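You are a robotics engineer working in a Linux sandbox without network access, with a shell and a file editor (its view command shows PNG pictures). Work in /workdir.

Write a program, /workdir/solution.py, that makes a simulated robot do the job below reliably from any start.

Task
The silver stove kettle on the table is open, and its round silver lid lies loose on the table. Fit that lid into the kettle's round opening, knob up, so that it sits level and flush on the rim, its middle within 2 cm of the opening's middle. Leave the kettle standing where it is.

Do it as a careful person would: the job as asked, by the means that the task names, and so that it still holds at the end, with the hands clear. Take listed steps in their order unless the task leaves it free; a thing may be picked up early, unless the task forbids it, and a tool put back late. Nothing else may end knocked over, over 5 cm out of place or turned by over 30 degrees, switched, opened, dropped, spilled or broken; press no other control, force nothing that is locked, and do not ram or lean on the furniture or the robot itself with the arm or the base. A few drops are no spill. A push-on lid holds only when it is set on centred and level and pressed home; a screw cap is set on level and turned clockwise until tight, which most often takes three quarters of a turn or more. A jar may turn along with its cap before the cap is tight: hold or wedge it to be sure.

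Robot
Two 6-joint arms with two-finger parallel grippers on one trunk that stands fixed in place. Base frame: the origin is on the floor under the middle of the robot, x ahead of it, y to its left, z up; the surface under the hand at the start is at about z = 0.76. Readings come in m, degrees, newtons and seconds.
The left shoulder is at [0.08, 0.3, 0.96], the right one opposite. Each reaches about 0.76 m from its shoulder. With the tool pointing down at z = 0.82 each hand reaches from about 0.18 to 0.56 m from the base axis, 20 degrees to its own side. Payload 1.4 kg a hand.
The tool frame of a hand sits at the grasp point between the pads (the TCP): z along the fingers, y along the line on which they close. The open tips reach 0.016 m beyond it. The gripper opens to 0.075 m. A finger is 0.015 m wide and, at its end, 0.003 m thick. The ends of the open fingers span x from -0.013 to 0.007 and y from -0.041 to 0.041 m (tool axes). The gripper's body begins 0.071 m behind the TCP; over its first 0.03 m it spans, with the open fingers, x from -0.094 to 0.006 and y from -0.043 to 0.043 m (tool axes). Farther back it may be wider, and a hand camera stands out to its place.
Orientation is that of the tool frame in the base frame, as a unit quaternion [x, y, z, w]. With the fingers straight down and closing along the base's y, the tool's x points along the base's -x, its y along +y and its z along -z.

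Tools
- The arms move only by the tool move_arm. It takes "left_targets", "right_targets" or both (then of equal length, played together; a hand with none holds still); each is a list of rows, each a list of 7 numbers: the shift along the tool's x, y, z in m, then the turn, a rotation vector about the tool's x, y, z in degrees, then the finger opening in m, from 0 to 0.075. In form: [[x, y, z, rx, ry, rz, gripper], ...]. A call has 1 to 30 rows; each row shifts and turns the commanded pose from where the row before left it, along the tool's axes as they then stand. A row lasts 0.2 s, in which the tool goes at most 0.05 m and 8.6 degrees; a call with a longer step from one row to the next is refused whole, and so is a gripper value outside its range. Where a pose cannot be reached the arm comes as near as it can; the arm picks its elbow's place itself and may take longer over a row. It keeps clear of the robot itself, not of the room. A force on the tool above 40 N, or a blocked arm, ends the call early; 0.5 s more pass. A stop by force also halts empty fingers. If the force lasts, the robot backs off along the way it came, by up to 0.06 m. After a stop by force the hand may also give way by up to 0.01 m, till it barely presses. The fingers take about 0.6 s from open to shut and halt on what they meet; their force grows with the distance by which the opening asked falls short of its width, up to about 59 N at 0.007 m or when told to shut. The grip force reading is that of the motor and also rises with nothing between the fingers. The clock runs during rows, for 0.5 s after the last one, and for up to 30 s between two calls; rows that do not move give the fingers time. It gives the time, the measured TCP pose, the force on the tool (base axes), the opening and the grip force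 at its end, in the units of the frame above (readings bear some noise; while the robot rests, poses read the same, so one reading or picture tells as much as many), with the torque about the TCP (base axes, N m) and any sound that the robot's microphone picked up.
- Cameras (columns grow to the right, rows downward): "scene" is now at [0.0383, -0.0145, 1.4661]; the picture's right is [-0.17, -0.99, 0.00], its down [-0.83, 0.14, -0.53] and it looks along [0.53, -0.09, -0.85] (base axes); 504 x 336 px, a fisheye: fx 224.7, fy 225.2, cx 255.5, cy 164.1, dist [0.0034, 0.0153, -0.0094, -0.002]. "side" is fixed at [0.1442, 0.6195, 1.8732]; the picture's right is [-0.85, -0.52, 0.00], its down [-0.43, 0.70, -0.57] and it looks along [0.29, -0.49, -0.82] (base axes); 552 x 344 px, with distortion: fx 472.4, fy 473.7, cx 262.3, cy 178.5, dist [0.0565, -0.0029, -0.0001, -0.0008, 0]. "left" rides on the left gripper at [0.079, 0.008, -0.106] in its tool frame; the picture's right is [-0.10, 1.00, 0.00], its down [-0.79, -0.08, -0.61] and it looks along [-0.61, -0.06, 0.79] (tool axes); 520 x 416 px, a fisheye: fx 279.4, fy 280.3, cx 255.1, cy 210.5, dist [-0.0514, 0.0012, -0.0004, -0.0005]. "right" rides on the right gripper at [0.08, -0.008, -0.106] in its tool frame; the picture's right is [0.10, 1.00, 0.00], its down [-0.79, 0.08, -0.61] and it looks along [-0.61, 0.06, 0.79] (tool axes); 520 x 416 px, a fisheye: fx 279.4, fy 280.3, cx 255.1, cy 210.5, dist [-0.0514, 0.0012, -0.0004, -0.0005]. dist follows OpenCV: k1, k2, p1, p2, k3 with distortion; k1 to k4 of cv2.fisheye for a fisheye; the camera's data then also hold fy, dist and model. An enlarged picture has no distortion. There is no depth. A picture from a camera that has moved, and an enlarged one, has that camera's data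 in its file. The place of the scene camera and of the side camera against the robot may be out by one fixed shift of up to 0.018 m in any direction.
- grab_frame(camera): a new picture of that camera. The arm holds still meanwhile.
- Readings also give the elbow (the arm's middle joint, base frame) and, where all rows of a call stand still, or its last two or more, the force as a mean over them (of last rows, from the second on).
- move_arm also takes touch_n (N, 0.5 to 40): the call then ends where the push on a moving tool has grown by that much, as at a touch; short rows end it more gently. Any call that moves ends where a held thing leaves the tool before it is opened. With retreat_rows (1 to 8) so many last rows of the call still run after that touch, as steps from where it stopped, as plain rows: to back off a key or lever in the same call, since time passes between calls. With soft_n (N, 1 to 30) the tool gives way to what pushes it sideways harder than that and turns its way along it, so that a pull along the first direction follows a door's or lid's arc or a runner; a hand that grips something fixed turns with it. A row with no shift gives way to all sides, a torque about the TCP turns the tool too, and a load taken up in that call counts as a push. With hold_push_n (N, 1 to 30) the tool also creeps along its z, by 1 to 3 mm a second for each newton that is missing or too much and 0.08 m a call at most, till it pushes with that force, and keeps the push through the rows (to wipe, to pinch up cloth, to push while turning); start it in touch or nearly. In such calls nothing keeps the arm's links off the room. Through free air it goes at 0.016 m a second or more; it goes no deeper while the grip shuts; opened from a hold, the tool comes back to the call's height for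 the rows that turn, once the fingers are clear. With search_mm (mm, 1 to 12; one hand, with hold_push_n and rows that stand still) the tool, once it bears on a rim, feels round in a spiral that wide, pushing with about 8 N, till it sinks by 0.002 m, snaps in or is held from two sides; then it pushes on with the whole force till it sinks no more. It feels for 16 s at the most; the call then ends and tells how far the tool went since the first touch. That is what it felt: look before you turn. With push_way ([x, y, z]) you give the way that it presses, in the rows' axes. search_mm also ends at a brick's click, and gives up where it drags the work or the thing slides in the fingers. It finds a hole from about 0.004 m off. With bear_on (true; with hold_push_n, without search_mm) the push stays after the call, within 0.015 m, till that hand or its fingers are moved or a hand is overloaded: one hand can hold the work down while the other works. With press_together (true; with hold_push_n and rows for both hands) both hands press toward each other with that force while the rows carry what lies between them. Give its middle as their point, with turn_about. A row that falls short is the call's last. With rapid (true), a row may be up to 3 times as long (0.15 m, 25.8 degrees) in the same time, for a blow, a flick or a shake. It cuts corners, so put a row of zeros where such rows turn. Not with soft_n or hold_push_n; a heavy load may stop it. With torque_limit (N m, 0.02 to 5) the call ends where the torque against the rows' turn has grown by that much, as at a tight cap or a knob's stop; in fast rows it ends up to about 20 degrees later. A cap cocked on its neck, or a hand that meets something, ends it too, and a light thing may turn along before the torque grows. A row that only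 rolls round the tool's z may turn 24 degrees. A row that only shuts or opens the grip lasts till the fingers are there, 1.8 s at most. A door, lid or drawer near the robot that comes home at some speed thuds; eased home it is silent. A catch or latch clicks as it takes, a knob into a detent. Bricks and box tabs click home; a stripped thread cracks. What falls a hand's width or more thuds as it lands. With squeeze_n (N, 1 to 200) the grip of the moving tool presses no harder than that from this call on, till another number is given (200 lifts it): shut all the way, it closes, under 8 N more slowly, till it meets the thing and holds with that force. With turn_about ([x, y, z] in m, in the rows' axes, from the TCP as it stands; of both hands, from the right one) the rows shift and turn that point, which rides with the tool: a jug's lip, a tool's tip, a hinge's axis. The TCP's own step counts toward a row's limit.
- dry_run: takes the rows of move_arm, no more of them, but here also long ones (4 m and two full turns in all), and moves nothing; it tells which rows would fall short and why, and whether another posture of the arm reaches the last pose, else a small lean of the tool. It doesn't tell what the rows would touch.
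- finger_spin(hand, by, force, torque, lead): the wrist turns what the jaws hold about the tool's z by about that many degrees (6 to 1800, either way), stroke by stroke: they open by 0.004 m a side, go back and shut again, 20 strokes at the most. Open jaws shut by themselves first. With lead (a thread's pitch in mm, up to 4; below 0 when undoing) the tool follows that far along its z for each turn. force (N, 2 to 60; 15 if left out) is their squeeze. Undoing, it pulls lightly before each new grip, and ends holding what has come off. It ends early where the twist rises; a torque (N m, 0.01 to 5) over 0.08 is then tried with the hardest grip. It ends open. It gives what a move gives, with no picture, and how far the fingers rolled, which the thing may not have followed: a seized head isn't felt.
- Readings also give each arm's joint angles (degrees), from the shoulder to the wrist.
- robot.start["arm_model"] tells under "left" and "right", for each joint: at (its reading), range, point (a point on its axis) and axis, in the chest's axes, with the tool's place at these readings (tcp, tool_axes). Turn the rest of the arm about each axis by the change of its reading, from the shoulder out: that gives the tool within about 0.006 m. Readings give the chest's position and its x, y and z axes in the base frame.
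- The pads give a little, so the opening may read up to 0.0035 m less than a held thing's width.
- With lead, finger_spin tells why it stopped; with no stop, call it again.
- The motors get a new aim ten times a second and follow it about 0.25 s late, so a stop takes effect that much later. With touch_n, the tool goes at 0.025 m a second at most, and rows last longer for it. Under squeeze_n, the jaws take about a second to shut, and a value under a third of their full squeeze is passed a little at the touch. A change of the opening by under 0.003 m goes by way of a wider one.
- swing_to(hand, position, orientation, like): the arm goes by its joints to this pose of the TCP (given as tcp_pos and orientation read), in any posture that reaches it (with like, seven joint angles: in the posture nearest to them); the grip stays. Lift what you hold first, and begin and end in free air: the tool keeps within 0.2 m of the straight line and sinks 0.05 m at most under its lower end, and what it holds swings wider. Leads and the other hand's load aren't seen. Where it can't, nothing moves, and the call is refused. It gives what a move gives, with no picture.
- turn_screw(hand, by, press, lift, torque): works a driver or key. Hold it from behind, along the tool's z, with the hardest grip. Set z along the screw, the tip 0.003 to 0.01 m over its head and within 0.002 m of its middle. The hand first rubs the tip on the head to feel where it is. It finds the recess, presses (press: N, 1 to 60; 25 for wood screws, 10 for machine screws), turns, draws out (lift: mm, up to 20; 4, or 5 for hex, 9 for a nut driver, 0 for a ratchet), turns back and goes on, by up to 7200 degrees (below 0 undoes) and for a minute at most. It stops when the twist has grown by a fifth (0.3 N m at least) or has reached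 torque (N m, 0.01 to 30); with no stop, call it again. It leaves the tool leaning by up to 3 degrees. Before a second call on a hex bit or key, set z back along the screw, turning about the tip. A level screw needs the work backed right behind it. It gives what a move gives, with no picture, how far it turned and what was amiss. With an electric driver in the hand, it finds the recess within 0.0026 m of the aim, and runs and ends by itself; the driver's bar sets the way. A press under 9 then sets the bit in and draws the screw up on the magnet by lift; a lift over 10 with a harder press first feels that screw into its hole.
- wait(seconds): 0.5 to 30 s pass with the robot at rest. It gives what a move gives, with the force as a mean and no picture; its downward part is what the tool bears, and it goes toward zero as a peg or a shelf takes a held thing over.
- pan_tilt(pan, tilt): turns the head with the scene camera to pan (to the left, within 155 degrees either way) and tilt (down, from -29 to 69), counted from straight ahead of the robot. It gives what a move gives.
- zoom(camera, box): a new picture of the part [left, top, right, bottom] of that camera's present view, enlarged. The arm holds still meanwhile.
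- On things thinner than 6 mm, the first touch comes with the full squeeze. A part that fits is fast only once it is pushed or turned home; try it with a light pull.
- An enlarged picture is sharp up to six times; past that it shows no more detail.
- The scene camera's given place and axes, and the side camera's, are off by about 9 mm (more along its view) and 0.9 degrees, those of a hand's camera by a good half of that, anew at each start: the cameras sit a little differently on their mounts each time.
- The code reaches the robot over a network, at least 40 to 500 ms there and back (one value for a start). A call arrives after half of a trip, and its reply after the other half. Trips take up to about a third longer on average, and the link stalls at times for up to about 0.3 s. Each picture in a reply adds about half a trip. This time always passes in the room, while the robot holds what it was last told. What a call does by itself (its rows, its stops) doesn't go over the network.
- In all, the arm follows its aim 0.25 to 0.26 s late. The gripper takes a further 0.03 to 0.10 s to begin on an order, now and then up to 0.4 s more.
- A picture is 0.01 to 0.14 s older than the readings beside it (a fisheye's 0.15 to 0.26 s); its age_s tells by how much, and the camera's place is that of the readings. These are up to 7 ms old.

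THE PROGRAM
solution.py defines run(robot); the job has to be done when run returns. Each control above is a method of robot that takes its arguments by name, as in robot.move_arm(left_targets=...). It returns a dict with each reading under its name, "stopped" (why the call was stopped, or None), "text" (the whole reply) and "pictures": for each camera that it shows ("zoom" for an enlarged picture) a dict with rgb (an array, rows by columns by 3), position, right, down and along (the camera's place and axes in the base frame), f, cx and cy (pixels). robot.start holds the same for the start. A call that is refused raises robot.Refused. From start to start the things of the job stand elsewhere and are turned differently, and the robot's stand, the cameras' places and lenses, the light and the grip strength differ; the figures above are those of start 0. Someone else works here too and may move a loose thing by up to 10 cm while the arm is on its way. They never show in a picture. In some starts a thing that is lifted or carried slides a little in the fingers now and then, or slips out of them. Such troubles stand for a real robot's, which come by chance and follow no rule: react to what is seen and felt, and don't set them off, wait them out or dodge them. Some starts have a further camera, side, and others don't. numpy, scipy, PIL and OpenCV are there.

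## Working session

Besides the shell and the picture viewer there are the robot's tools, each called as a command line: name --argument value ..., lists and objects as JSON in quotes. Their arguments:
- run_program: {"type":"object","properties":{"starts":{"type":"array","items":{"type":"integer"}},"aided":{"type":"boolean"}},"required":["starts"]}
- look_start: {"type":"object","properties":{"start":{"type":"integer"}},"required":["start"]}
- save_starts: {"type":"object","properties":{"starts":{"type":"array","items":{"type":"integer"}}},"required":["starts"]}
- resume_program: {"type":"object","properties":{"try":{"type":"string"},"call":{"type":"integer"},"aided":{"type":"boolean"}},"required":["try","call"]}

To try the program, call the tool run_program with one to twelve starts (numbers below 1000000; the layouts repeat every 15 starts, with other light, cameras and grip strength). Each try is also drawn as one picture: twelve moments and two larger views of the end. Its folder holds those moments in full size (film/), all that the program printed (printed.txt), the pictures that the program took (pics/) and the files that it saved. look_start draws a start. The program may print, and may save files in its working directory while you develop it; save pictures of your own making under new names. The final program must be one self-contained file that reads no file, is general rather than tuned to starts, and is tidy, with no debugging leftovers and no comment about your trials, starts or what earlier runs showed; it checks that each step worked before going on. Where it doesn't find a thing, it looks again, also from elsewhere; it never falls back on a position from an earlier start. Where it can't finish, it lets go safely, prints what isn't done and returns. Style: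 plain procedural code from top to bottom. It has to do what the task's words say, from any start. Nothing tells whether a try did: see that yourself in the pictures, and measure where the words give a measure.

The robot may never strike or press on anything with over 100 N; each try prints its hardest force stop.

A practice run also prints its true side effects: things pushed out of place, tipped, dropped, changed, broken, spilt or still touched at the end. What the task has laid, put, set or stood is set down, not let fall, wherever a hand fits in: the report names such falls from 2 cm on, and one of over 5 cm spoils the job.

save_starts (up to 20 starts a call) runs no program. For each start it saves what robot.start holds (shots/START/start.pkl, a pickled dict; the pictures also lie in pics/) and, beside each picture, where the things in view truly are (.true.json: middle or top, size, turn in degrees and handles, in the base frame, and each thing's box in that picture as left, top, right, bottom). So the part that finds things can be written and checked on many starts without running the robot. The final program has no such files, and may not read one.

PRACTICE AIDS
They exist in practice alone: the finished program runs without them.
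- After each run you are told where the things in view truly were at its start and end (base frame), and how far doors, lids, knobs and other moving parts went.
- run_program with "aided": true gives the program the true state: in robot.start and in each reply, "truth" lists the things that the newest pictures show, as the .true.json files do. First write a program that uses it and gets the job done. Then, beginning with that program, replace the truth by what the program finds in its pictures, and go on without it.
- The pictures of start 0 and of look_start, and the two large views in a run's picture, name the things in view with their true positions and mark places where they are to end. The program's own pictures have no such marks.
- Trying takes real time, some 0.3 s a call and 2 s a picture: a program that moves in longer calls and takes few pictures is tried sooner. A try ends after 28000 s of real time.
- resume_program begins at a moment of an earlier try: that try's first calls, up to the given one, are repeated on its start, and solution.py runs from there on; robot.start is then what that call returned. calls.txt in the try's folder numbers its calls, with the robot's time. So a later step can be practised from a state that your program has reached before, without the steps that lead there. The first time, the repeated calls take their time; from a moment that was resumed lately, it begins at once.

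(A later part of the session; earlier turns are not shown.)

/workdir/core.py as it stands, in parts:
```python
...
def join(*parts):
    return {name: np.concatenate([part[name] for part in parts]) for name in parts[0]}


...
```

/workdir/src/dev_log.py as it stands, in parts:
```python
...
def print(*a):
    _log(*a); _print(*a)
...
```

run_program --starts '[0,1,6,7,8,9,10,11,12,13,14,17]' --aided true

```text
start 0: the program ran to its end; ended at 143 s after 87 calls; force stops 0; side effects: none; picture: runs/023_start0/film.png
truly, at the start (base frame, m): stove kettle lid middle [0.558, -0.102, 0.778], turned -11.0 degrees; stove kettle middle [0.62, 0.188, 0.872], turned -9.0 degrees; teapot lid middle [0.74, -0.091, 0.78], turned 90.0 degrees
truly, at the end (base frame, m): stove kettle lid middle [0.635, 0.186, 0.897], turned -47.0 degrees; stove kettle middle [0.619, 0.187, 0.872], turned -9.0 degrees
Done: the lid sits flush on the kettle.

start 1: the program ran to its end; ended at 116 s after 67 calls; force stops 0; side effects: none; picture: runs/023_start1/film.png
truly, at the start (base frame, m): stove kettle lid middle [0.399, -0.033, 0.778], turned 42.0 degrees; stove kettle middle [0.53, 0.203, 0.872], turned -32.0 degrees; teapot lid middle [0.64, -0.077, 0.78], turned 90.0 degrees
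truly, at the end (base frame, m): stove kettle lid middle [0.544, 0.193, 0.897], turned 60.0 degrees; stove kettle middle [0.53, 0.203, 0.872], turned -32.0 degrees
Done: the lid sits flush on the kettle.

start 6: the program ran to its end; ended at 390 s after 239 calls; force stops 0; side effects: none; picture: runs/023_start6/film.png
truly, at the start (base frame, m): stove kettle lid middle [0.589, -0.074, 0.778], turned 168.0 degrees; stove kettle middle [0.503, 0.262, 0.872], turned 108.0 degrees; teapot lid middle [0.74, -0.031, 0.78], turned 90.0 degrees
truly, at the end (base frame, m): stove kettle lid middle [0.494, 0.273, 0.897], turned -136.0 degrees; stove kettle middle [0.5, 0.258, 0.872], turned 110.0 degrees
Setback: the lid slipped out of the fingers
Setback: the lid does not line up with the opening
Setback: the lid slipped out of the fingers
Done: the lid sits flush on the kettle.

start 7: the program ran to its end; ended at 131 s after 68 calls; force stops 0; side effects: none; picture: runs/023_start7/film.png
truly, at the start (base frame, m): stove kettle lid middle [0.462, 0.064, 0.778], turned -87.0 degrees; stove kettle middle [0.46, 0.28, 0.872], turned 81.0 degrees
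truly, at the end (base frame, m): stove kettle lid middle [0.464, 0.297, 0.897], turned -86.0 degrees; stove kettle middle [0.461, 0.281, 0.872], turned 81.0 degrees
Done: the lid sits flush on the kettle.

start 8: the program ran to its end; ended at 846 s after 431 calls; force stops 0; side effects: none; picture: runs/023_start8/film.png
truly, at the start (base frame, m): stove kettle lid middle [0.415, 0.027, 0.778], turned -87.0 degrees; stove kettle middle [0.559, 0.211, 0.872], turned -173.0 degrees; teapot lid middle [0.69, -0.021, 0.78], turned 90.0 degrees
truly, at the end (base frame, m): stove kettle lid middle [0.53, 0.236, 0.897], turned -62.0 degrees; stove kettle middle [0.547, 0.234, 0.872], turned 171.0 degrees
Setback: the lid slipped out of the fingers
Setback: the lid does not lie flush yet
Done: the lid sits flush on the kettle.

start 9: the program ran to its end; ended at 132 s after 68 calls; force stops 0; side effects: none; picture: runs/023_start9/film.png
truly, at the start (base frame, m): stove kettle lid middle [0.503, -0.072, 0.778], turned 41.0 degrees; stove kettle middle [0.527, 0.219, 0.872], turned 65.0 degrees; teapot lid middle [0.74, -0.107, 0.78], turned 90.0 degrees
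truly, at the end (base frame, m): stove kettle lid middle [0.533, 0.235, 0.897], turned 57.0 degrees; stove kettle middle [0.527, 0.219, 0.872], turned 65.0 degrees
Done: the lid sits flush on the kettle.

start 10: the program ran to its end; ended at 115 s after 69 calls; force stops 0; side effects: none; picture: runs/023_start10/film.png
truly, at the start (base frame, m): stove kettle lid middle [0.442, -0.105, 0.778], turned 11.0 degrees; stove kettle middle [0.454, 0.176, 0.872], turned 86.0 degrees; teapot lid middle [0.697, -0.14, 0.78], turned 90.0 degrees
truly, at the end (base frame, m): stove kettle lid middle [0.455, 0.194, 0.897], turned -19.0 degrees; stove kettle middle [0.454, 0.176, 0.872], turned 86.0 degrees
Done: the lid sits flush on the kettle.

start 11: the program ran to its end; ended at 161 s after 85 calls; force stops 0; side effects: none; picture: runs/023_start11/film.png
truly, at the start (base frame, m): stove kettle lid middle [0.506, 0.077, 0.778], turned 86.0 degrees; stove kettle middle [0.588, 0.283, 0.872], turned -175.0 degrees; teapot lid middle [0.64, 0.004, 0.78], turned 90.0 degrees
truly, at the end (base frame, m): stove kettle lid middle [0.571, 0.282, 0.897], turned 43.0 degrees; stove kettle middle [0.588, 0.283, 0.872], turned -175.0 degrees
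Done: the lid sits flush on the kettle.

start 12: the program ran to its end; ended at 145 s after 90 calls; force stops 0; side effects: none; picture: runs/023_start12/film.png
truly, at the start (base frame, m): stove kettle lid middle [0.365, -0.18, 0.778], turned 114.0 degrees; stove kettle middle [0.581, 0.111, 0.872], turned 161.0 degrees; teapot lid middle [0.568, -0.19, 0.78], turned 90.0 degrees
truly, at the end (base frame, m): stove kettle lid middle [0.565, 0.115, 0.897], turned 119.0 degrees; stove kettle middle [0.581, 0.111, 0.872], turned 161.0 degrees; teapot lid middle [0.568, -0.19, 0.78], turned 90.0 degrees
Done: the lid sits flush on the kettle.

start 13: the program ran to its end; ended at 149 s after 73 calls; force stops 0; side effects: none; picture: runs/023_start13/film.png
truly, at the start (base frame, m): stove kettle lid middle [0.513, -0.02, 0.778], turned 46.0 degrees; stove kettle middle [0.518, 0.276, 0.872], turned 175.0 degrees
truly, at the end (base frame, m): stove kettle lid middle [0.501, 0.277, 0.897], turned 93.0 degrees; stove kettle middle [0.518, 0.276, 0.872], turned 175.0 degrees
Done: the lid sits flush on the kettle.

start 14: the program ran to its end; ended at 314 s after 185 calls; force stops 0; side effects: none; picture: runs/023_start14/film.png
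truly, at the start (base frame, m): stove kettle lid middle [0.444, -0.003, 0.778], turned 142.0 degrees; stove kettle middle [0.605, 0.189, 0.872], turned 175.0 degrees; teapot lid middle [0.64, -0.1, 0.78], turned 90.0 degrees
truly, at the end (base frame, m): stove kettle lid middle [0.588, 0.19, 0.897], turned 178.0 degrees; stove kettle middle [0.604, 0.189, 0.872], turned 175.0 degrees
Done: the lid sits flush on the kettle.

start 17: the program ran to its end; ended at 1021 s after 568 calls; force stops 0; side effects: none; picture: runs/023_start17/film.png
truly, at the start (base frame, m): stove kettle lid middle [0.423, -0.201, 0.778], turned 3.0 degrees; stove kettle middle [0.588, 0.092, 0.872], turned -82.0 degrees; teapot lid middle [0.589, -0.24, 0.78], turned 90.0 degrees
truly, at the end (base frame, m): stove kettle lid middle [0.596, 0.073, 0.897], turned -28.0 degrees; stove kettle middle [0.594, 0.09, 0.872], turned -80.0 degrees; teapot lid middle [0.589, -0.24, 0.78], turned 90.0 degrees
Setback: the lid slipped out of the fingers
Setback: the lid slipped out of the fingers
Setback: the lid does not lie flush yet
Setback: the lid does not lie flush yet
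Done: the lid sits flush on the kettle.
```

```bash
cd /workdir; cat > dev/brief.sh <<'E'
#!/bin/sh
grep -v "fit#\|entry \|  drive " $1/log.txt | sed 's/offset \[[^]]*\]//' | cut -c1-200
E
chmod +x dev/brief.sh; dev/brief.sh runs/023_start6 | grep -v " kettle:  knob"; echo; dev/brief.sh runs/023_start14 | grep -v " kettle:  knob"
```

```text
  0.0 fit_lid call 0
 16.8 survey call 6
 18.1 take_lid call 12
 28.3  grip (0.055,) 0.0554 0.1 (array([ -63.7, -357.9,   33. ]), 0)
 38.5  on table: moved 41 knob in tool [ 71.  -14.2  68. ]  [[0.589, -0.074, 0.793]]
 42.0  on table: moved 5 knob in tool [ 3.4 -3.9 35.6]  [[0.589, -0.074, 0.793]]
 48.3  on table: moved 2 knob in tool [-3.6  1.5  3.4]  [[0.589, -0.074, 0.793]]
 50.3  on table: moved 2 knob in tool [0.1 1.9 5.3]  [[0.589, -0.074, 0.793]]
 54.2  grip (0.0,) 0.0219 22.3 (array([ 277.7, -237.3,   33. ]), 0)
 56.6 !! move_arm stopped in row 7 (left hand): the held thing left the tool; the commanded pose is now the measured one []
 56.6 Setback: the lid slipped out of the fingers
 56.6 fit_lid call 27
 67.4 survey call 30
 68.5 take_lid call 35
 77.6  grip (0.055,) 0.0551 0.1 (array([ -67.6, -355. ,   33. ]), 0)
 87.6  on table: moved 30 knob in tool [ 47.9 -24.6  67.4]  [[0.584, -0.073, 0.793]]
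 90.9  on table: moved 4 knob in tool [ 4.8 -6.2 34.2]  [[0.584, -0.073, 0.793]]
 93.4  on table: moved 1 knob in tool [-0.1 -0.7  5. ]  [[0.584, -0.073, 0.793]]
 97.5  grip (0.0,) 0.0221 22.9 (array([ 272., -238.,   33.]), 0)
100.1  in hand: knob [-0.7 -0.1  4.9] pitch 38.2 roll -0.2 w 0.0221
100.1 approach_kettle call 46
105.6  in hand: knob [-0.7 -0.   4.9] pitch 38.1 roll 0.1 w 0.0221
109.4 carry_in call 51
118.8  in hand: knob [-0.8 -0.   5.3] pitch 37.7 roll 0.0 w 0.0221
118.8 seat_lid call 58
128.6  grip (0.0, 2) 0.0224 6.6 (array([-19.4,  -3.4, 171. ]), 29)
128.6 hinge_down call 65
142.1 ease_home call 77
164.7 let_go call 93
168.4  grip (0.035, 2) 0.0346 0.1 (array([  2.8,  -1.1, 157. ]), 8)
175.4  kettle: 
175.4  on kettle: seat [-2.4 -5.3  6. ] tilt 7.1 flush False knob seen [  2.4  -0.5 157.3] true (array([  3.,   0., 157.]), 8)
175.4 take_lid_again call 100
178.8  grip (0.042,) 0.0416 0.0 (array([  2.8,  -1.1, 157. ]), 8)
182.0  kettle: 
185.9  kettle: 
188.4  kettle: 
194.8  kettle: 
202.2  kettle: 
205.6  grip (0.0,) 0.0221 21.1 (array([  2.8,  -1.1, 157. ]), 8)
207.8 seat_lid call 121
231.4  grip (0.0, 2) 0.0224 6.4 (array([  0.9,  -0.4, 158. ]), 8)
231.4 hinge_down call 139
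231.4 ease_home call 139
241.6 let_go call 147
245.6  grip (0.035, 2) 0.0346 0.0 (array([  3.8,  -1.4, 157. ]), 11)
252.3  kettle: 
252.3  on kettle: seat [-2.8 -8.1  6.3] tilt 10.7 flush False knob seen [  3.6  -0.6 157.4] true (array([  4.,   0., 157.]), 11)
252.3 take_lid_again call 154
255.9  grip (0.042,) 0.0416 0.0 (array([  3.7,  -1.4, 157. ]), 11)
260.4  kettle: 
263.1  kettle: 
265.6  kettle: 
273.1  kettle: 
281.1  kettle: 
284.6  grip (0.0,) 0.0216 23.2 (array([  3.7,  -1.4, 157. ]), 11)
286.5 seat_lid call 177
336.2 Setback: the lid does not line up with the opening
336.2 fit_lid call 213
340.1 !! move_arm stopped in row 5 (left hand): the held thing left the tool; the commanded pose is now the measured one []
340.1 Setback: the lid slipped out of the fingers
340.1 fit_lid call 215
346.3 survey call 217
371.1 approach_kettle call 233
382.1  kettle: 
384.5  kettle: 
384.5  kettle: 
384.5  on kettle: seat [-0.3  0.6  0.7] tilt 0.3 flush True knob seen [ -0.5  -0.5 152.2] true (array([ -1.,   0., 152.]), 0)
390.3 Done: the lid sits flush on the kettle.

  0.0 fit_lid call 0
 16.5 survey call 6
 18.0 take_lid call 12
 28.6  grip (0.055,) 0.0555 0.1 (array([ -47.5, -236.1,   33. ]), 0)
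 34.1  on table: moved 33 knob in tool [51.1 28.8 82.5]  [[0.444, -0.003, 0.793]]
 37.6  on table: moved 1 knob in tool [ 0.8 -0.3 35.4]  [[0.444, -0.003, 0.793]]
 40.3  on table: moved 3 knob in tool [-1.6 -1.8  5. ]  [[0.444, -0.003, 0.793]]
 44.3  grip (0.0,) 0.0221 24.1 (array([-228.5,  -75.4,   33. ]), 0)
 46.4  in hand: knob [1.1 0.1 3.7] pitch 37.6 roll -0.3 w 0.0221
 46.4 approach_kettle call 22
 52.3  in hand: knob [1.  0.  3.7] pitch 37.7 roll 0.0 w 0.0221
 55.7 carry_in call 27
 62.7  in hand: knob [1.  0.1 4.6] pitch 37.2 roll 0.1 w 0.0221
 62.7 seat_lid call 32
 80.9  grip (0.0, 2) 0.0226 6.1 (array([-22.8,   0.2, 172. ]), 32)
 80.9 hinge_down call 44
107.4 ease_home call 66
133.6 let_go call 82
137.2  grip (0.035, 2) 0.0355 0.0 (array([ -1. ,  -0.3, 156. ]), 4)
144.1  kettle: 
144.1  on kettle: seat [ 0.5 -0.7  4.3] tilt 4.6 flush False knob seen [ -0.1  -1.3 155.7] true (array([  0.,  -1., 156.]), 4)
144.1 take_lid_again call 89
147.7  grip (0.042,) 0.0415 0.2 (array([ -1. ,  -0.3, 156. ]), 4)
152.1  kettle: 
155.4  kettle: 
158.1  kettle: 
163.4  kettle: 
171.6  kettle: 
174.8  grip (0.0,) 0.0219 24.2 (array([ -1.5,   1.7, 155. ]), 4)
177.3 seat_lid call 109
184.6  grip (0.0, 2) 0.0226 6.1 (array([ -3.7,   2.2, 162. ]), 5)
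184.6 hinge_down call 113
184.6 ease_home call 113
210.8 let_go call 129
215.2  grip (0.035, 2) 0.0347 0.1 (array([  1. ,   0.3, 156. ]), 5)
222.1  kettle: 
222.1  on kettle: seat [-0.3 -0.2  4.4] tilt 1.5 flush False knob seen [  0.6   0.9 155.9] true (array([  0.,   1., 156.]), 5)
222.1 take_lid_again call 136
226.3  grip (0.042,) 0.0416 0.1 (array([  1. ,   0.3, 156. ]), 5)
230.7  kettle: 
235.0  kettle: 
237.6  kettle: 
240.3  kettle: 
249.9  kettle: 
253.1  grip (0.0,) 0.0219 24.1 (array([  1.7,   1.5, 157. ]), 6)
254.9 seat_lid call 155
265.8  grip (0.0, 2) 0.0226 5.4 (array([  3.9,   1. , 156. ]), 6)
265.8 hinge_down call 161
265.8 ease_home call 161
294.4 let_go call 177
298.4  grip (0.035, 2) 0.0347 0.1 (array([  0.,   0., 152.]), 0)
305.4  kettle: 
305.4  on kettle: seat [-0.2  1.   0.6] tilt 0.9 flush True knob seen [  0.5  -0.8 152.1] true (array([  0.,   0., 152.]), 0)
313.6 Done: the lid sits flush on the kettle.
```

```bash
cd /workdir; for s in 8 17; do echo "--- $s"; dev/brief.sh runs/023_start$s | grep "Setback\|on kettle\|!!\|in hand\|take_lid\|grip (0.035" ; done
```

```text
--- 8
 19.1 take_lid call 12
 52.7  in hand: knob [-0.4  0.1  3.8] pitch 36.6 roll -0.1 w 0.0218
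 59.2  in hand: knob [-0.6  0.2  4.1] pitch 36.9 roll -0.3 w 0.0218
 76.7  in hand: knob [-0.7  0.1  4.9] pitch 36.6 roll -0.1 w 0.0218
190.2  grip (0.035, 2) 0.0346 0.0 (array([  3.1,  -0.7, 157. ]), 11)
197.9  on kettle: seat [ -2.7 -11.4   6. ] tilt 11.8 flush False knob seen [  0.7   6.5 157. ] true (array([  1.,   3., 157.]), 11)
197.9 take_lid_again call 103
271.3 !! move_arm stopped in row 6 (right hand): the held thing left the tool; the commanded pose is now the measured one []
271.3 Setback: the lid slipped out of the fingers
330.5  on kettle: seat [ 5.2 -5.1  5.7] tilt 10.6 flush False knob seen [  2.6  -1.3 156.7] true (array([  1.,  -4., 157.]), 11)
330.5 take_lid_again call 170
488.6  grip (0.035, 2) 0.0346 0.1 (array([ -1.4,  -4.3, 157. ]), 12)
496.4  on kettle: seat [ 8.2 -3.5  6.1] tilt 12.0 flush False knob seen [  2.9  -2.  157. ] true (array([  3.,  -2., 157.]), 12)
496.4 take_lid_again call 260
586.4  grip (0.035, 2) 0.0351 0.0 (array([  0.4,  -3. , 157. ]), 12)
593.9  on kettle: seat [8.  2.3 5.6] tilt 11.0 flush False knob seen [  2.7   1.3 156.6] true (array([  4.,   0., 157.]), 11)
593.9 take_lid_again call 311
677.8  grip (0.035, 2) 0.0351 0.1 (array([ -1.2,  -5.3, 157. ]), 11)
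685.2 Setback: the lid does not lie flush yet
746.5  on kettle: seat [-8.5  1.   5.9] tilt 10.3 flush False knob seen [  4.2  -0.1 157. ] true (array([  3.,  -2., 157.]), 10)
746.5 take_lid_again call 385
828.1  grip (0.035, 2) 0.0346 0.0 (array([ -0.2,   1. , 152. ]), 0)
835.6  on kettle: seat [-0.1 -0.5  0.4] tilt 0.5 flush True knob seen [ -0.3   0.2 151.9] true (array([ -1.,   0., 152.]), 0)
--- 17
 18.8 take_lid call 12
 50.5 !! move_arm stopped in row 8 (right hand): the held thing left the tool; the commanded pose is now the measured one []
 50.5 Setback: the lid slipped out of the fingers
 57.4 take_lid call 30
 85.0 !! move_arm stopped in row 7 (right hand): the held thing left the tool; the commanded pose is now the measured one []
 85.0 Setback: the lid slipped out of the fingers
 92.0 take_lid call 46
121.3  in hand: knob [-1.3  0.1  4.4] pitch 37.8 roll 0.5 w 0.0221
126.6  in hand: knob [-1.3  0.2  4.4] pitch 37.9 roll 0.5 w 0.0221
139.9  in hand: knob [-1.4  0.2  5.3] pitch 37.4 roll 0.6 w 0.0221
206.3  grip (0.035, 2) 0.0347 0.1 (array([  1. ,  -0.1, 156. ]), 5)
213.5  on kettle: seat [-0.9  3.8  5. ] tilt 6.6 flush False knob seen [  1.2   0.3 156.4] true (array([  1.,   0., 156.]), 5)
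213.5 take_lid_again call 116
308.8  grip (0.035, 2) 0.0347 0.1 (array([  1.2,   1.9, 157. ]), 6)
316.2  on kettle: seat [-3.3  2.3  5.3] tilt 6.1 flush False knob seen [  0.7   1.5 156.6] true (array([  1.,   2., 157.]), 6)
316.2 take_lid_again call 178
402.9  grip (0.035, 2) 0.0347 0.0 (array([  1.4,   2.8, 157. ]), 7)
410.2  on kettle: seat [-3.9  4.   5.3] tilt 6.2 flush False knob seen [  2.1   2.3 156.7] true (array([  1.,   3., 157.]), 7)
410.2 take_lid_again call 233
488.2  grip (0.035, 2) 0.0344 0.0 (array([  1.3,   1.8, 157. ]), 6)
495.4 Setback: the lid does not lie flush yet
552.0  on kettle: seat [-4.5 -1.6  5.4] tilt 6.3 flush False knob seen [ -1.8   1.4 156.8] true (array([  1.,   2., 157.]), 6)
552.0 take_lid_again call 306
652.9  grip (0.035, 2) 0.0347 0.1 (array([  4.1,   0.4, 157. ]), 13)
660.5  on kettle: seat [-0.7  8.6  6.6] tilt 14.1 flush False knob seen [  2.1   0.3 157.3] true (array([  4.,   1., 157.]), 13)
660.5 take_lid_again call 369
749.0  grip (0.035, 2) 0.0347 0.0 (array([  3.8,  -1.6, 157. ]), 13)
756.6  on kettle: seat [3.4 9.6 6.5] tilt 14.9 flush False knob seen [  3.4  -1.3 157.1] true (array([  4.,  -1., 157.]), 13)
756.6 take_lid_again call 427
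857.2  grip (0.035, 2) 0.0355 0.0 (array([  2.6,  -2.5, 157. ]), 10)
864.6 Setback: the lid does not lie flush yet
920.7  on kettle: seat [5.4 5.8 5.8] tilt 9.1 flush False knob seen [  3.1  -2.2 156.9] true (array([  3.,  -2., 157.]), 10)
920.7 take_lid_again call 513
1004.6  grip (0.035, 2) 0.0355 0.0 (array([ -0.2,  -1. , 152. ]), 0)
1011.8  on kettle: seat [1.  0.5 0.5] tilt 0.3 flush True knob seen [  0.7  -0.7 152. ] true (array([  0.,  -1., 152.]), 0)
```

```bash
cd /workdir; cat > dev/hinge.py <<'E'
import sys,re
for d in sys.argv[2:]:
    print('---',d); n=0; on=False
    for l in open(d+'/log.txt'):
        if 'seat_lid call' in l: n+=1; on=(n==int(sys.argv[1])); buf=[]
        if not on: continue
        m=re.search(r'drive . \d miss (\[.*?\]) F (\[.*?\]) believed (\[.*?\]) true (\[.*?\]) tilt (\d+)',l)
        f=lambda s:' '.join('%5.1f'%float(x) for x in s.strip('[]').replace(',',' ').split())
        if m: buf.append('%s  miss %s | Fz %s | bel %s | true %s | %s'%(l[:5],f(m[1]),f(m[2])[-5:],f(m[3]),f(m[4]),m[5]))
        elif ' kettle: offset' in l and 'believed' in l:
            m=re.search(r'knob believed (\[.*?\])',l); buf[-1]+=' | seen '+f(m[1])
        elif 'hinge_down' in l: buf=buf[-3:]+['hinge']
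        elif 'ease_home' in l: buf.append('ease')
        elif 'grip (0.035' in l: buf.append(l.strip()); print('\n'.join(buf)); on=False
E
python3 dev/hinge.py 1 runs/023_start6 runs/023_start8 runs/023_start14 runs/023_start17
```

```text
--- runs/023_start6
122.8  miss  -0.7  -0.2  -0.8 | Fz   2.4 | bel -22.6  -0.3 175.3 | true -19.0   0.8 177.0 | 29 | seen -20.7   1.4 175.5
124.7  miss  -0.7  -0.3  -0.6 | Fz  -0.9 | bel -22.6  -0.2 175.5 | true -20.6  -0.6 177.0 | 30 | seen -22.3  -0.2 175.2
127.0  miss   0.8  -0.7   0.9 | Fz   1.8 | bel -21.1  -0.7 169.0 | true -19.4  -3.3 171.0 | 30
hinge
131.0  miss   0.5  -1.1   1.3 | Fz   1.4 | bel -16.3  -1.2 166.6 | true -14.4  -4.2 169.0 | 24 | seen -16.5  -3.5 166.6
133.2  miss   0.3  -1.4   0.9 | Fz  -0.6 | bel -12.6  -1.5 163.2 | true -10.5  -2.5 165.0 | 18 | seen -12.0  -1.7 162.5
135.3  miss   0.0  -1.1   2.8 | Fz   0.8 | bel -10.0  -1.1 160.9 | true  -8.3  -2.2 164.0 | 16 | seen -10.0  -1.2 161.5
137.4  miss   0.9  -1.0   2.1 | Fz  -0.1 | bel  -8.1  -1.0 158.3 | true  -6.1  -2.0 161.0 | 12 | seen  -7.9  -0.7 158.2
139.8  miss   0.8  -0.9   3.3 | Fz   1.3 | bel  -6.1  -0.9 156.8 | true  -3.9  -1.7 159.0 | 9 | seen  -5.9  -0.8 156.6
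142.1  miss   2.1  -0.3   3.3 | Fz   3.3 | bel  -3.2  -0.2 154.7 | true  -0.4  -0.9 158.0 | 5 | seen  -3.1  -0.4 155.0
ease
144.4  miss   2.9  -1.8   7.4 | Fz   2.9 | bel   0.9  -1.8 154.0 | true   3.4  -2.4 157.0 | 5 | seen   1.2  -1.7 154.4
147.1  miss   2.5  -2.1   7.9 | Fz   3.4 | bel   1.5  -2.1 154.6 | true   4.3  -2.7 157.0 | 5 | seen   2.0  -2.2 154.4
150.6  miss   4.5  -2.8   8.1 | Fz  -0.7 | bel   1.5  -1.3 154.8 | true   3.4  -2.3 157.0 | 6 | seen   1.3  -1.8 154.2
153.5  miss   2.1  -2.9   7.6 | Fz  -1.3 | bel   1.1  -0.9 154.2 | true   3.7  -1.4 157.0 | 6 | seen   0.8  -0.9 153.9
156.2  miss   3.1  -1.4   7.0 | Fz   1.1 | bel   4.1  -1.4 153.6 | true   6.5  -2.5 158.0 | 6 | seen   3.9  -1.6 154.5
158.9  miss   3.1  -2.0   7.4 | Fz   2.5 | bel   2.1  -3.9 154.1 | true   5.6  -2.1 157.0 | 7 | seen   3.4  -1.5 154.3
162.2  miss   3.7   0.6   7.7 | Fz  -1.0 | bel   0.7  -0.8 154.4 | true   2.8  -1.1 157.0 | 7 | seen   0.7  -0.0 153.8
164.7  miss   1.9  -0.9   6.8 | Fz   2.7 | bel   0.9  -0.8 153.4 | true   3.7  -1.4 157.0 | 7 | seen   0.8  -0.3 153.7
168.4  grip (0.035, 2) 0.0346 0.1 (array([  2.8,  -1.1, 157. ]), 8)
--- runs/023_start8
 84.6  miss  -0.3   0.3  -1.0 | Fz   0.1 | bel -23.6   0.2 175.8 | true -23.3   1.6 177.0 | 31
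 86.1  miss  -0.3   0.3  -1.1 | Fz   0.6 | bel -23.6   0.2 175.7 | true -22.3   1.7 177.0 | 31 | seen -22.9   0.4 175.6
 88.8  miss   0.1  -1.0   1.4 | Fz   0.8 | bel -23.3  -1.2 170.2 | true -22.2   0.6 172.0 | 31
hinge
 92.3  miss  -0.1  -1.0   2.8 | Fz   1.1 | bel -19.1  -1.1 169.4 | true -19.0  -1.1 171.0 | 30 | seen -19.2  -1.3 169.5
 95.1  miss   1.0  -1.5   4.8 | Fz   0.8 | bel -14.2  -1.6 169.1 | true -13.9  -1.5 171.0 | 27 | seen -13.8  -1.9 169.5
 98.3  miss   2.4  -0.3   8.5 | Fz   2.6 | bel -10.0  -0.4 170.1 | true -10.0  -0.1 172.0 | 27 | seen -10.3  -0.4 169.7
101.3  miss   1.4  -0.2   6.0 | Fz   3.0 | bel -10.1  -0.2 166.4 | true  -9.2   1.0 169.0 | 26 | seen  -9.3   0.3 167.1
104.9  miss   1.7  -2.0   7.1 | Fz   1.4 | bel  -8.6  -2.1 165.7 | true  -8.0  -0.9 167.0 | 25 | seen  -7.8  -1.2 165.6
107.7  miss   1.2  -2.0   8.0 | Fz   1.2 | bel  -8.4  -2.1 165.4 | true  -8.0  -0.9 167.0 | 24 | seen  -7.6  -1.0 165.4
111.1  miss   2.3  -0.8   9.8 | Fz   2.1 | bel  -7.3  -0.9 165.2 | true  -7.0  -0.8 167.0 | 24 | seen  -7.3  -1.0 165.1
114.7  miss   2.4  -0.5   9.7 | Fz   1.6 | bel  -6.8  -0.6 164.5 | true  -7.0  -0.8 166.0 | 24 | seen  -6.9  -0.9 164.8
118.5  miss   2.3  -0.9  11.6 | Fz   2.3 | bel  -6.9  -1.0 164.4 | true  -7.0  -0.7 166.0 | 24 | seen  -6.4  -0.8 164.6
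122.2  miss   2.8  -0.3  10.8 | Fz   0.9 | bel  -6.0  -0.3 163.0 | true  -6.1   0.4 164.0 | 23 | seen  -5.9  -0.0 162.7
126.6  miss   4.2  -1.0  11.3 | Fz   0.9 | bel  -3.7  -1.0 162.1 | true  -4.0  -0.4 163.0 | 23 | seen  -4.1  -0.9 161.4
130.0  miss   3.2  -0.8  10.7 | Fz   1.8 | bel  -3.6  -0.8 160.1 | true  -4.0  -0.4 162.0 | 23 | seen  -3.5  -0.8 160.6
133.8  miss   3.5   0.2  11.2 | Fz   2.0 | bel  -2.8   0.2 159.9 | true  -3.0  -0.3 162.0 | 22 | seen  -3.1  -0.1 159.5
137.2  miss   2.7  -0.1  10.6 | Fz   1.7 | bel  -3.0  -0.1 158.5 | true  -3.0  -0.3 161.0 | 22 | seen  -2.9   0.1 158.7
140.7  miss   2.8   0.5  11.3 | Fz   1.5 | bel  -2.5   0.5 158.6 | true  -3.0  -0.3 161.0 | 22 | seen  -2.5   0.1 158.6
145.5  miss   3.5  -0.7  12.7 | Fz   1.2 | bel  -1.7  -0.7 157.9 | true  -2.0  -0.2 160.0 | 21 | seen  -1.5  -0.2 158.3
149.0  miss   3.2  -0.1  13.4 | Fz   2.2 | bel  -1.5  -0.1 157.9 | true  -2.0  -0.2 160.0 | 20 | seen  -1.3   0.0 158.0
153.2  miss   3.4  -0.2  15.4 | Fz   2.0 | bel  -1.4  -0.2 158.0 | true  -1.0  -0.1 160.0 | 20 | seen  -1.1   0.0 157.9
ease
157.6  miss   2.5  -0.9  11.7 | Fz   0.7 | bel   0.5  -0.8 158.3 | true   0.1  -1.0 160.0 | 19 | seen  -0.0  -1.1 158.0
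161.0  miss   2.9   1.1   9.7 | Fz   1.5 | bel   1.9   1.2 156.3 | true   1.0   0.1 159.0 | 17 | seen   0.8  -0.3 156.7
166.0  miss   3.4  -2.6  11.5 | Fz  -0.8 | bel   0.3  -1.1 158.1 | true   1.0   0.1 159.0 | 17 | seen   0.8  -0.2 156.8
169.7  miss   2.2  -1.6   8.8 | Fz   0.4 | bel   1.2   0.4 155.4 | true   1.0   0.1 158.0 | 16 | seen   1.3  -0.2 156.5
173.7  miss   1.9  -2.1  10.9 | Fz   2.0 | bel   2.9  -2.1 157.5 | true   2.2  -1.8 159.0 | 15 | seen   2.6  -2.1 157.1
176.9  miss   2.9  -0.9   9.8 | Fz   0.9 | bel   1.9  -2.9 156.4 | true   2.2  -1.8 159.0 | 15 | seen   2.6  -1.8 156.6
181.9  miss   4.8   0.6  10.4 | Fz  -2.1 | bel   1.8  -0.9 157.0 | true   2.1  -0.8 158.0 | 14 | seen   2.2  -0.5 155.9
185.5  miss   3.4   0.2   7.7 | Fz   1.8 | bel   2.4   0.3 154.3 | true   2.0   0.2 158.0 | 14 | seen   5.3  -1.4 158.0
190.2  grip (0.035, 2) 0.0346 0.0 (array([  3.1,  -0.7, 157. ]), 11)
--- runs/023_start14
 74.5  miss   0.4  -0.9   1.6 | Fz  -1.7 | bel -23.4  -0.9 178.7 | true -21.8   0.4 180.0 | 32
 75.8  miss   0.1   0.2   0.8 | Fz  -1.6 | bel -23.8   0.4 177.9 | true -22.1   1.5 179.0 | 32 | seen -23.0   1.2 177.7
 79.2  miss   0.7  -0.2   0.3 | Fz   1.9 | bel -23.2  -0.1 169.3 | true -22.8   0.2 173.0 | 32
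hinge
 82.8  miss   0.2  -0.7   2.5 | Fz   0.1 | bel -17.7  -0.7 168.4 | true -18.9  -2.9 172.0 | 30 | seen -19.7  -4.0 169.6
 85.4  miss  -0.4  -0.8   1.6 | Fz  -0.5 | bel -16.1  -0.7 166.1 | true -15.5   0.1 168.0 | 24 | seen -16.0  -0.8 165.9
 87.8  miss   0.1  -1.4   2.5 | Fz   0.8 | bel -12.0  -1.4 163.9 | true -11.1  -0.8 166.0 | 20 | seen -12.1  -1.2 164.1
 90.2  miss   0.1  -2.0   5.4 | Fz   1.0 | bel -10.4  -2.0 164.4 | true  -9.9  -1.6 167.0 | 20 | seen -10.7  -2.3 164.3
 92.7  miss  -0.0  -1.4   4.0 | Fz   0.7 | bel -10.1  -1.4 162.4 | true  -9.2  -0.4 165.0 | 18 | seen -10.1  -1.6 162.5
 95.2  miss  -0.8  -1.1   2.3 | Fz   1.5 | bel -10.2  -1.1 159.4 | true  -8.2  -0.1 162.0 | 14 | seen  -9.5  -1.3 159.6
 97.8  miss   0.9  -2.8   4.9 | Fz   1.7 | bel  -7.3  -2.9 160.1 | true  -6.8  -1.8 162.0 | 13 | seen  -7.7  -2.8 159.7
100.0  miss   0.2  -1.1   3.1 | Fz   1.7 | bel  -7.4  -1.1 157.6 | true  -6.1  -0.6 160.0 | 11 | seen  -7.5  -1.7 157.4
102.7  miss   0.2  -1.2   3.0 | Fz   1.4 | bel  -6.4  -1.2 156.1 | true  -5.1  -0.3 158.0 | 9 | seen  -6.2  -1.2 156.1
105.2  miss   0.3  -1.3   3.8 | Fz   0.9 | bel  -4.7  -1.3 154.7 | true  -3.2   0.2 158.0 | 7 | seen  -4.8  -1.2 155.0
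107.4  miss  -0.1  -0.7   4.5 | Fz   1.7 | bel  -4.6  -0.7 154.6 | true  -3.2   0.2 157.0 | 6 | seen  -4.5  -1.0 154.5
ease
110.2  miss  -0.2  -1.4   6.6 | Fz   1.5 | bel  -2.2  -1.4 153.1 | true  -1.0  -0.3 156.0 | 4 | seen  -2.1  -1.1 153.0
113.1  miss   0.5  -1.1   8.1 | Fz   1.5 | bel  -0.5  -1.1 154.6 | true   1.0   0.3 157.0 | 2 | seen  -0.3  -1.2 154.9
117.2  miss   3.4  -1.9   9.3 | Fz  -0.9 | bel   0.4  -0.4 155.9 | true   1.7   1.5 157.0 | 3 | seen   1.8  -0.6 156.3
120.2  miss   1.9  -2.1   9.7 | Fz  -1.9 | bel   0.9  -0.2 156.3 | true   0.7   1.2 157.0 | 3 | seen   1.5  -0.7 157.2
123.1  miss   1.2  -1.1   9.0 | Fz   1.8 | bel   2.2  -1.1 155.6 | true   1.7   1.5 157.0 | 3 | seen   2.8  -1.4 157.1
125.9  miss   2.3  -1.7  10.3 | Fz   1.3 | bel   1.3  -3.7 156.9 | true   1.7   1.5 157.0 | 3 | seen   2.7  -1.4 157.1
130.3  miss   3.2  -1.6  10.9 | Fz  -1.2 | bel   0.3  -3.2 157.5 | true   0.0   0.0 156.0 | 4 | seen   1.3  -2.0 156.3
133.6  miss   1.7  -2.2   9.3 | Fz  -0.4 | bel   0.7  -2.2 155.9 | true  -1.0  -0.3 156.0 | 5 | seen   0.7  -2.5 155.9
137.2  grip (0.035, 2) 0.0355 0.0 (array([ -1. ,  -0.3, 156. ]), 4)
--- runs/023_start17
150.3  miss   0.1  -0.9  -1.2 | Fz  -1.9 | bel -21.6  -0.6 174.7 | true -20.3  -1.6 176.0 | 29
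151.7  miss  -0.2   0.4  -0.4 | Fz  -2.2 | bel -21.9   0.8 175.5 | true -20.2  -0.5 177.0 | 29 | seen -21.2  -0.6 175.5
155.5  miss  -0.4   1.6   1.4 | Fz   1.6 | bel -22.0   2.2 169.4 | true -20.9   1.8 172.0 | 30
hinge
159.5  miss   0.1   0.6   1.7 | Fz   0.4 | bel -17.2   0.9 167.3 | true -17.6   4.3 170.0 | 28 | seen -18.3   4.3 168.7
162.4  miss  -0.3   1.3   1.6 | Fz   0.7 | bel -14.7   1.7 165.3 | true -13.9   1.8 167.0 | 22 | seen -14.5   1.9 165.0
164.9  miss   0.2   0.8   1.5 | Fz   1.8 | bel -11.2   1.0 161.8 | true  -9.9   1.3 164.0 | 17 | seen -11.3   0.9 161.8
167.7  miss   0.3   0.2   2.5 | Fz   1.6 | bel  -9.1   0.4 159.7 | true  -7.9   1.0 162.0 | 14 | seen  -8.8   0.6 160.0
170.4  miss   0.9   1.6   3.7 | Fz   1.1 | bel  -7.4   1.7 159.0 | true  -5.8   1.8 161.0 | 12 | seen  -7.1   1.5 158.8
173.0  miss   0.0   0.6   3.4 | Fz   1.5 | bel  -6.6   0.8 156.6 | true  -6.0   0.8 159.0 | 10 | seen  -6.5   0.7 157.1
175.9  miss   1.0   0.4   2.8 | Fz   1.0 | bel  -4.6   0.5 154.6 | true  -4.0   0.5 157.0 | 6 | seen  -4.5   0.2 154.3
ease
178.7  miss   0.1   0.3   6.5 | Fz   0.4 | bel  -1.9   0.3 153.1 | true  -1.0   0.1 156.0 | 4 | seen  -1.8   0.1 153.3
181.9  miss  -0.1  -0.4   6.6 | Fz   1.1 | bel  -1.1  -0.4 153.2 | true   0.0   0.0 156.0 | 4 | seen  -1.1  -0.1 153.5
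184.8  miss   0.5   1.1   6.9 | Fz   2.9 | bel  -2.5   2.5 153.4 | true   0.0   0.0 156.0 | 4 | seen  -1.3  -0.2 153.2
188.5  miss   0.5  -0.9   7.4 | Fz   3.4 | bel  -0.5   1.0 154.0 | true   1.1   0.9 157.0 | 2 | seen  -0.2  -0.1 154.5
191.9  miss   1.1  -3.0   8.7 | Fz   1.9 | bel   2.1  -3.1 155.2 | true   1.1   0.9 157.0 | 1 | seen   0.4   0.0 155.1
195.0  miss   1.3   1.7   8.1 | Fz   0.9 | bel   0.3  -0.4 154.7 | true   1.1   0.9 157.0 | 3 | seen   0.4   0.2 154.6
199.2  miss   2.5   0.8   8.5 | Fz  -0.7 | bel  -0.5  -0.7 155.2 | true   0.0   0.0 156.0 | 4 | seen  -0.7  -0.2 153.7
202.2  miss   2.0   0.3   7.0 | Fz   1.4 | bel   1.0   0.3 153.6 | true   2.1   0.7 157.0 | 3 | seen   1.2   0.7 154.8
206.3  grip (0.035, 2) 0.0347 0.1 (array([  1. ,  -0.1, 156. ]), 5)
```

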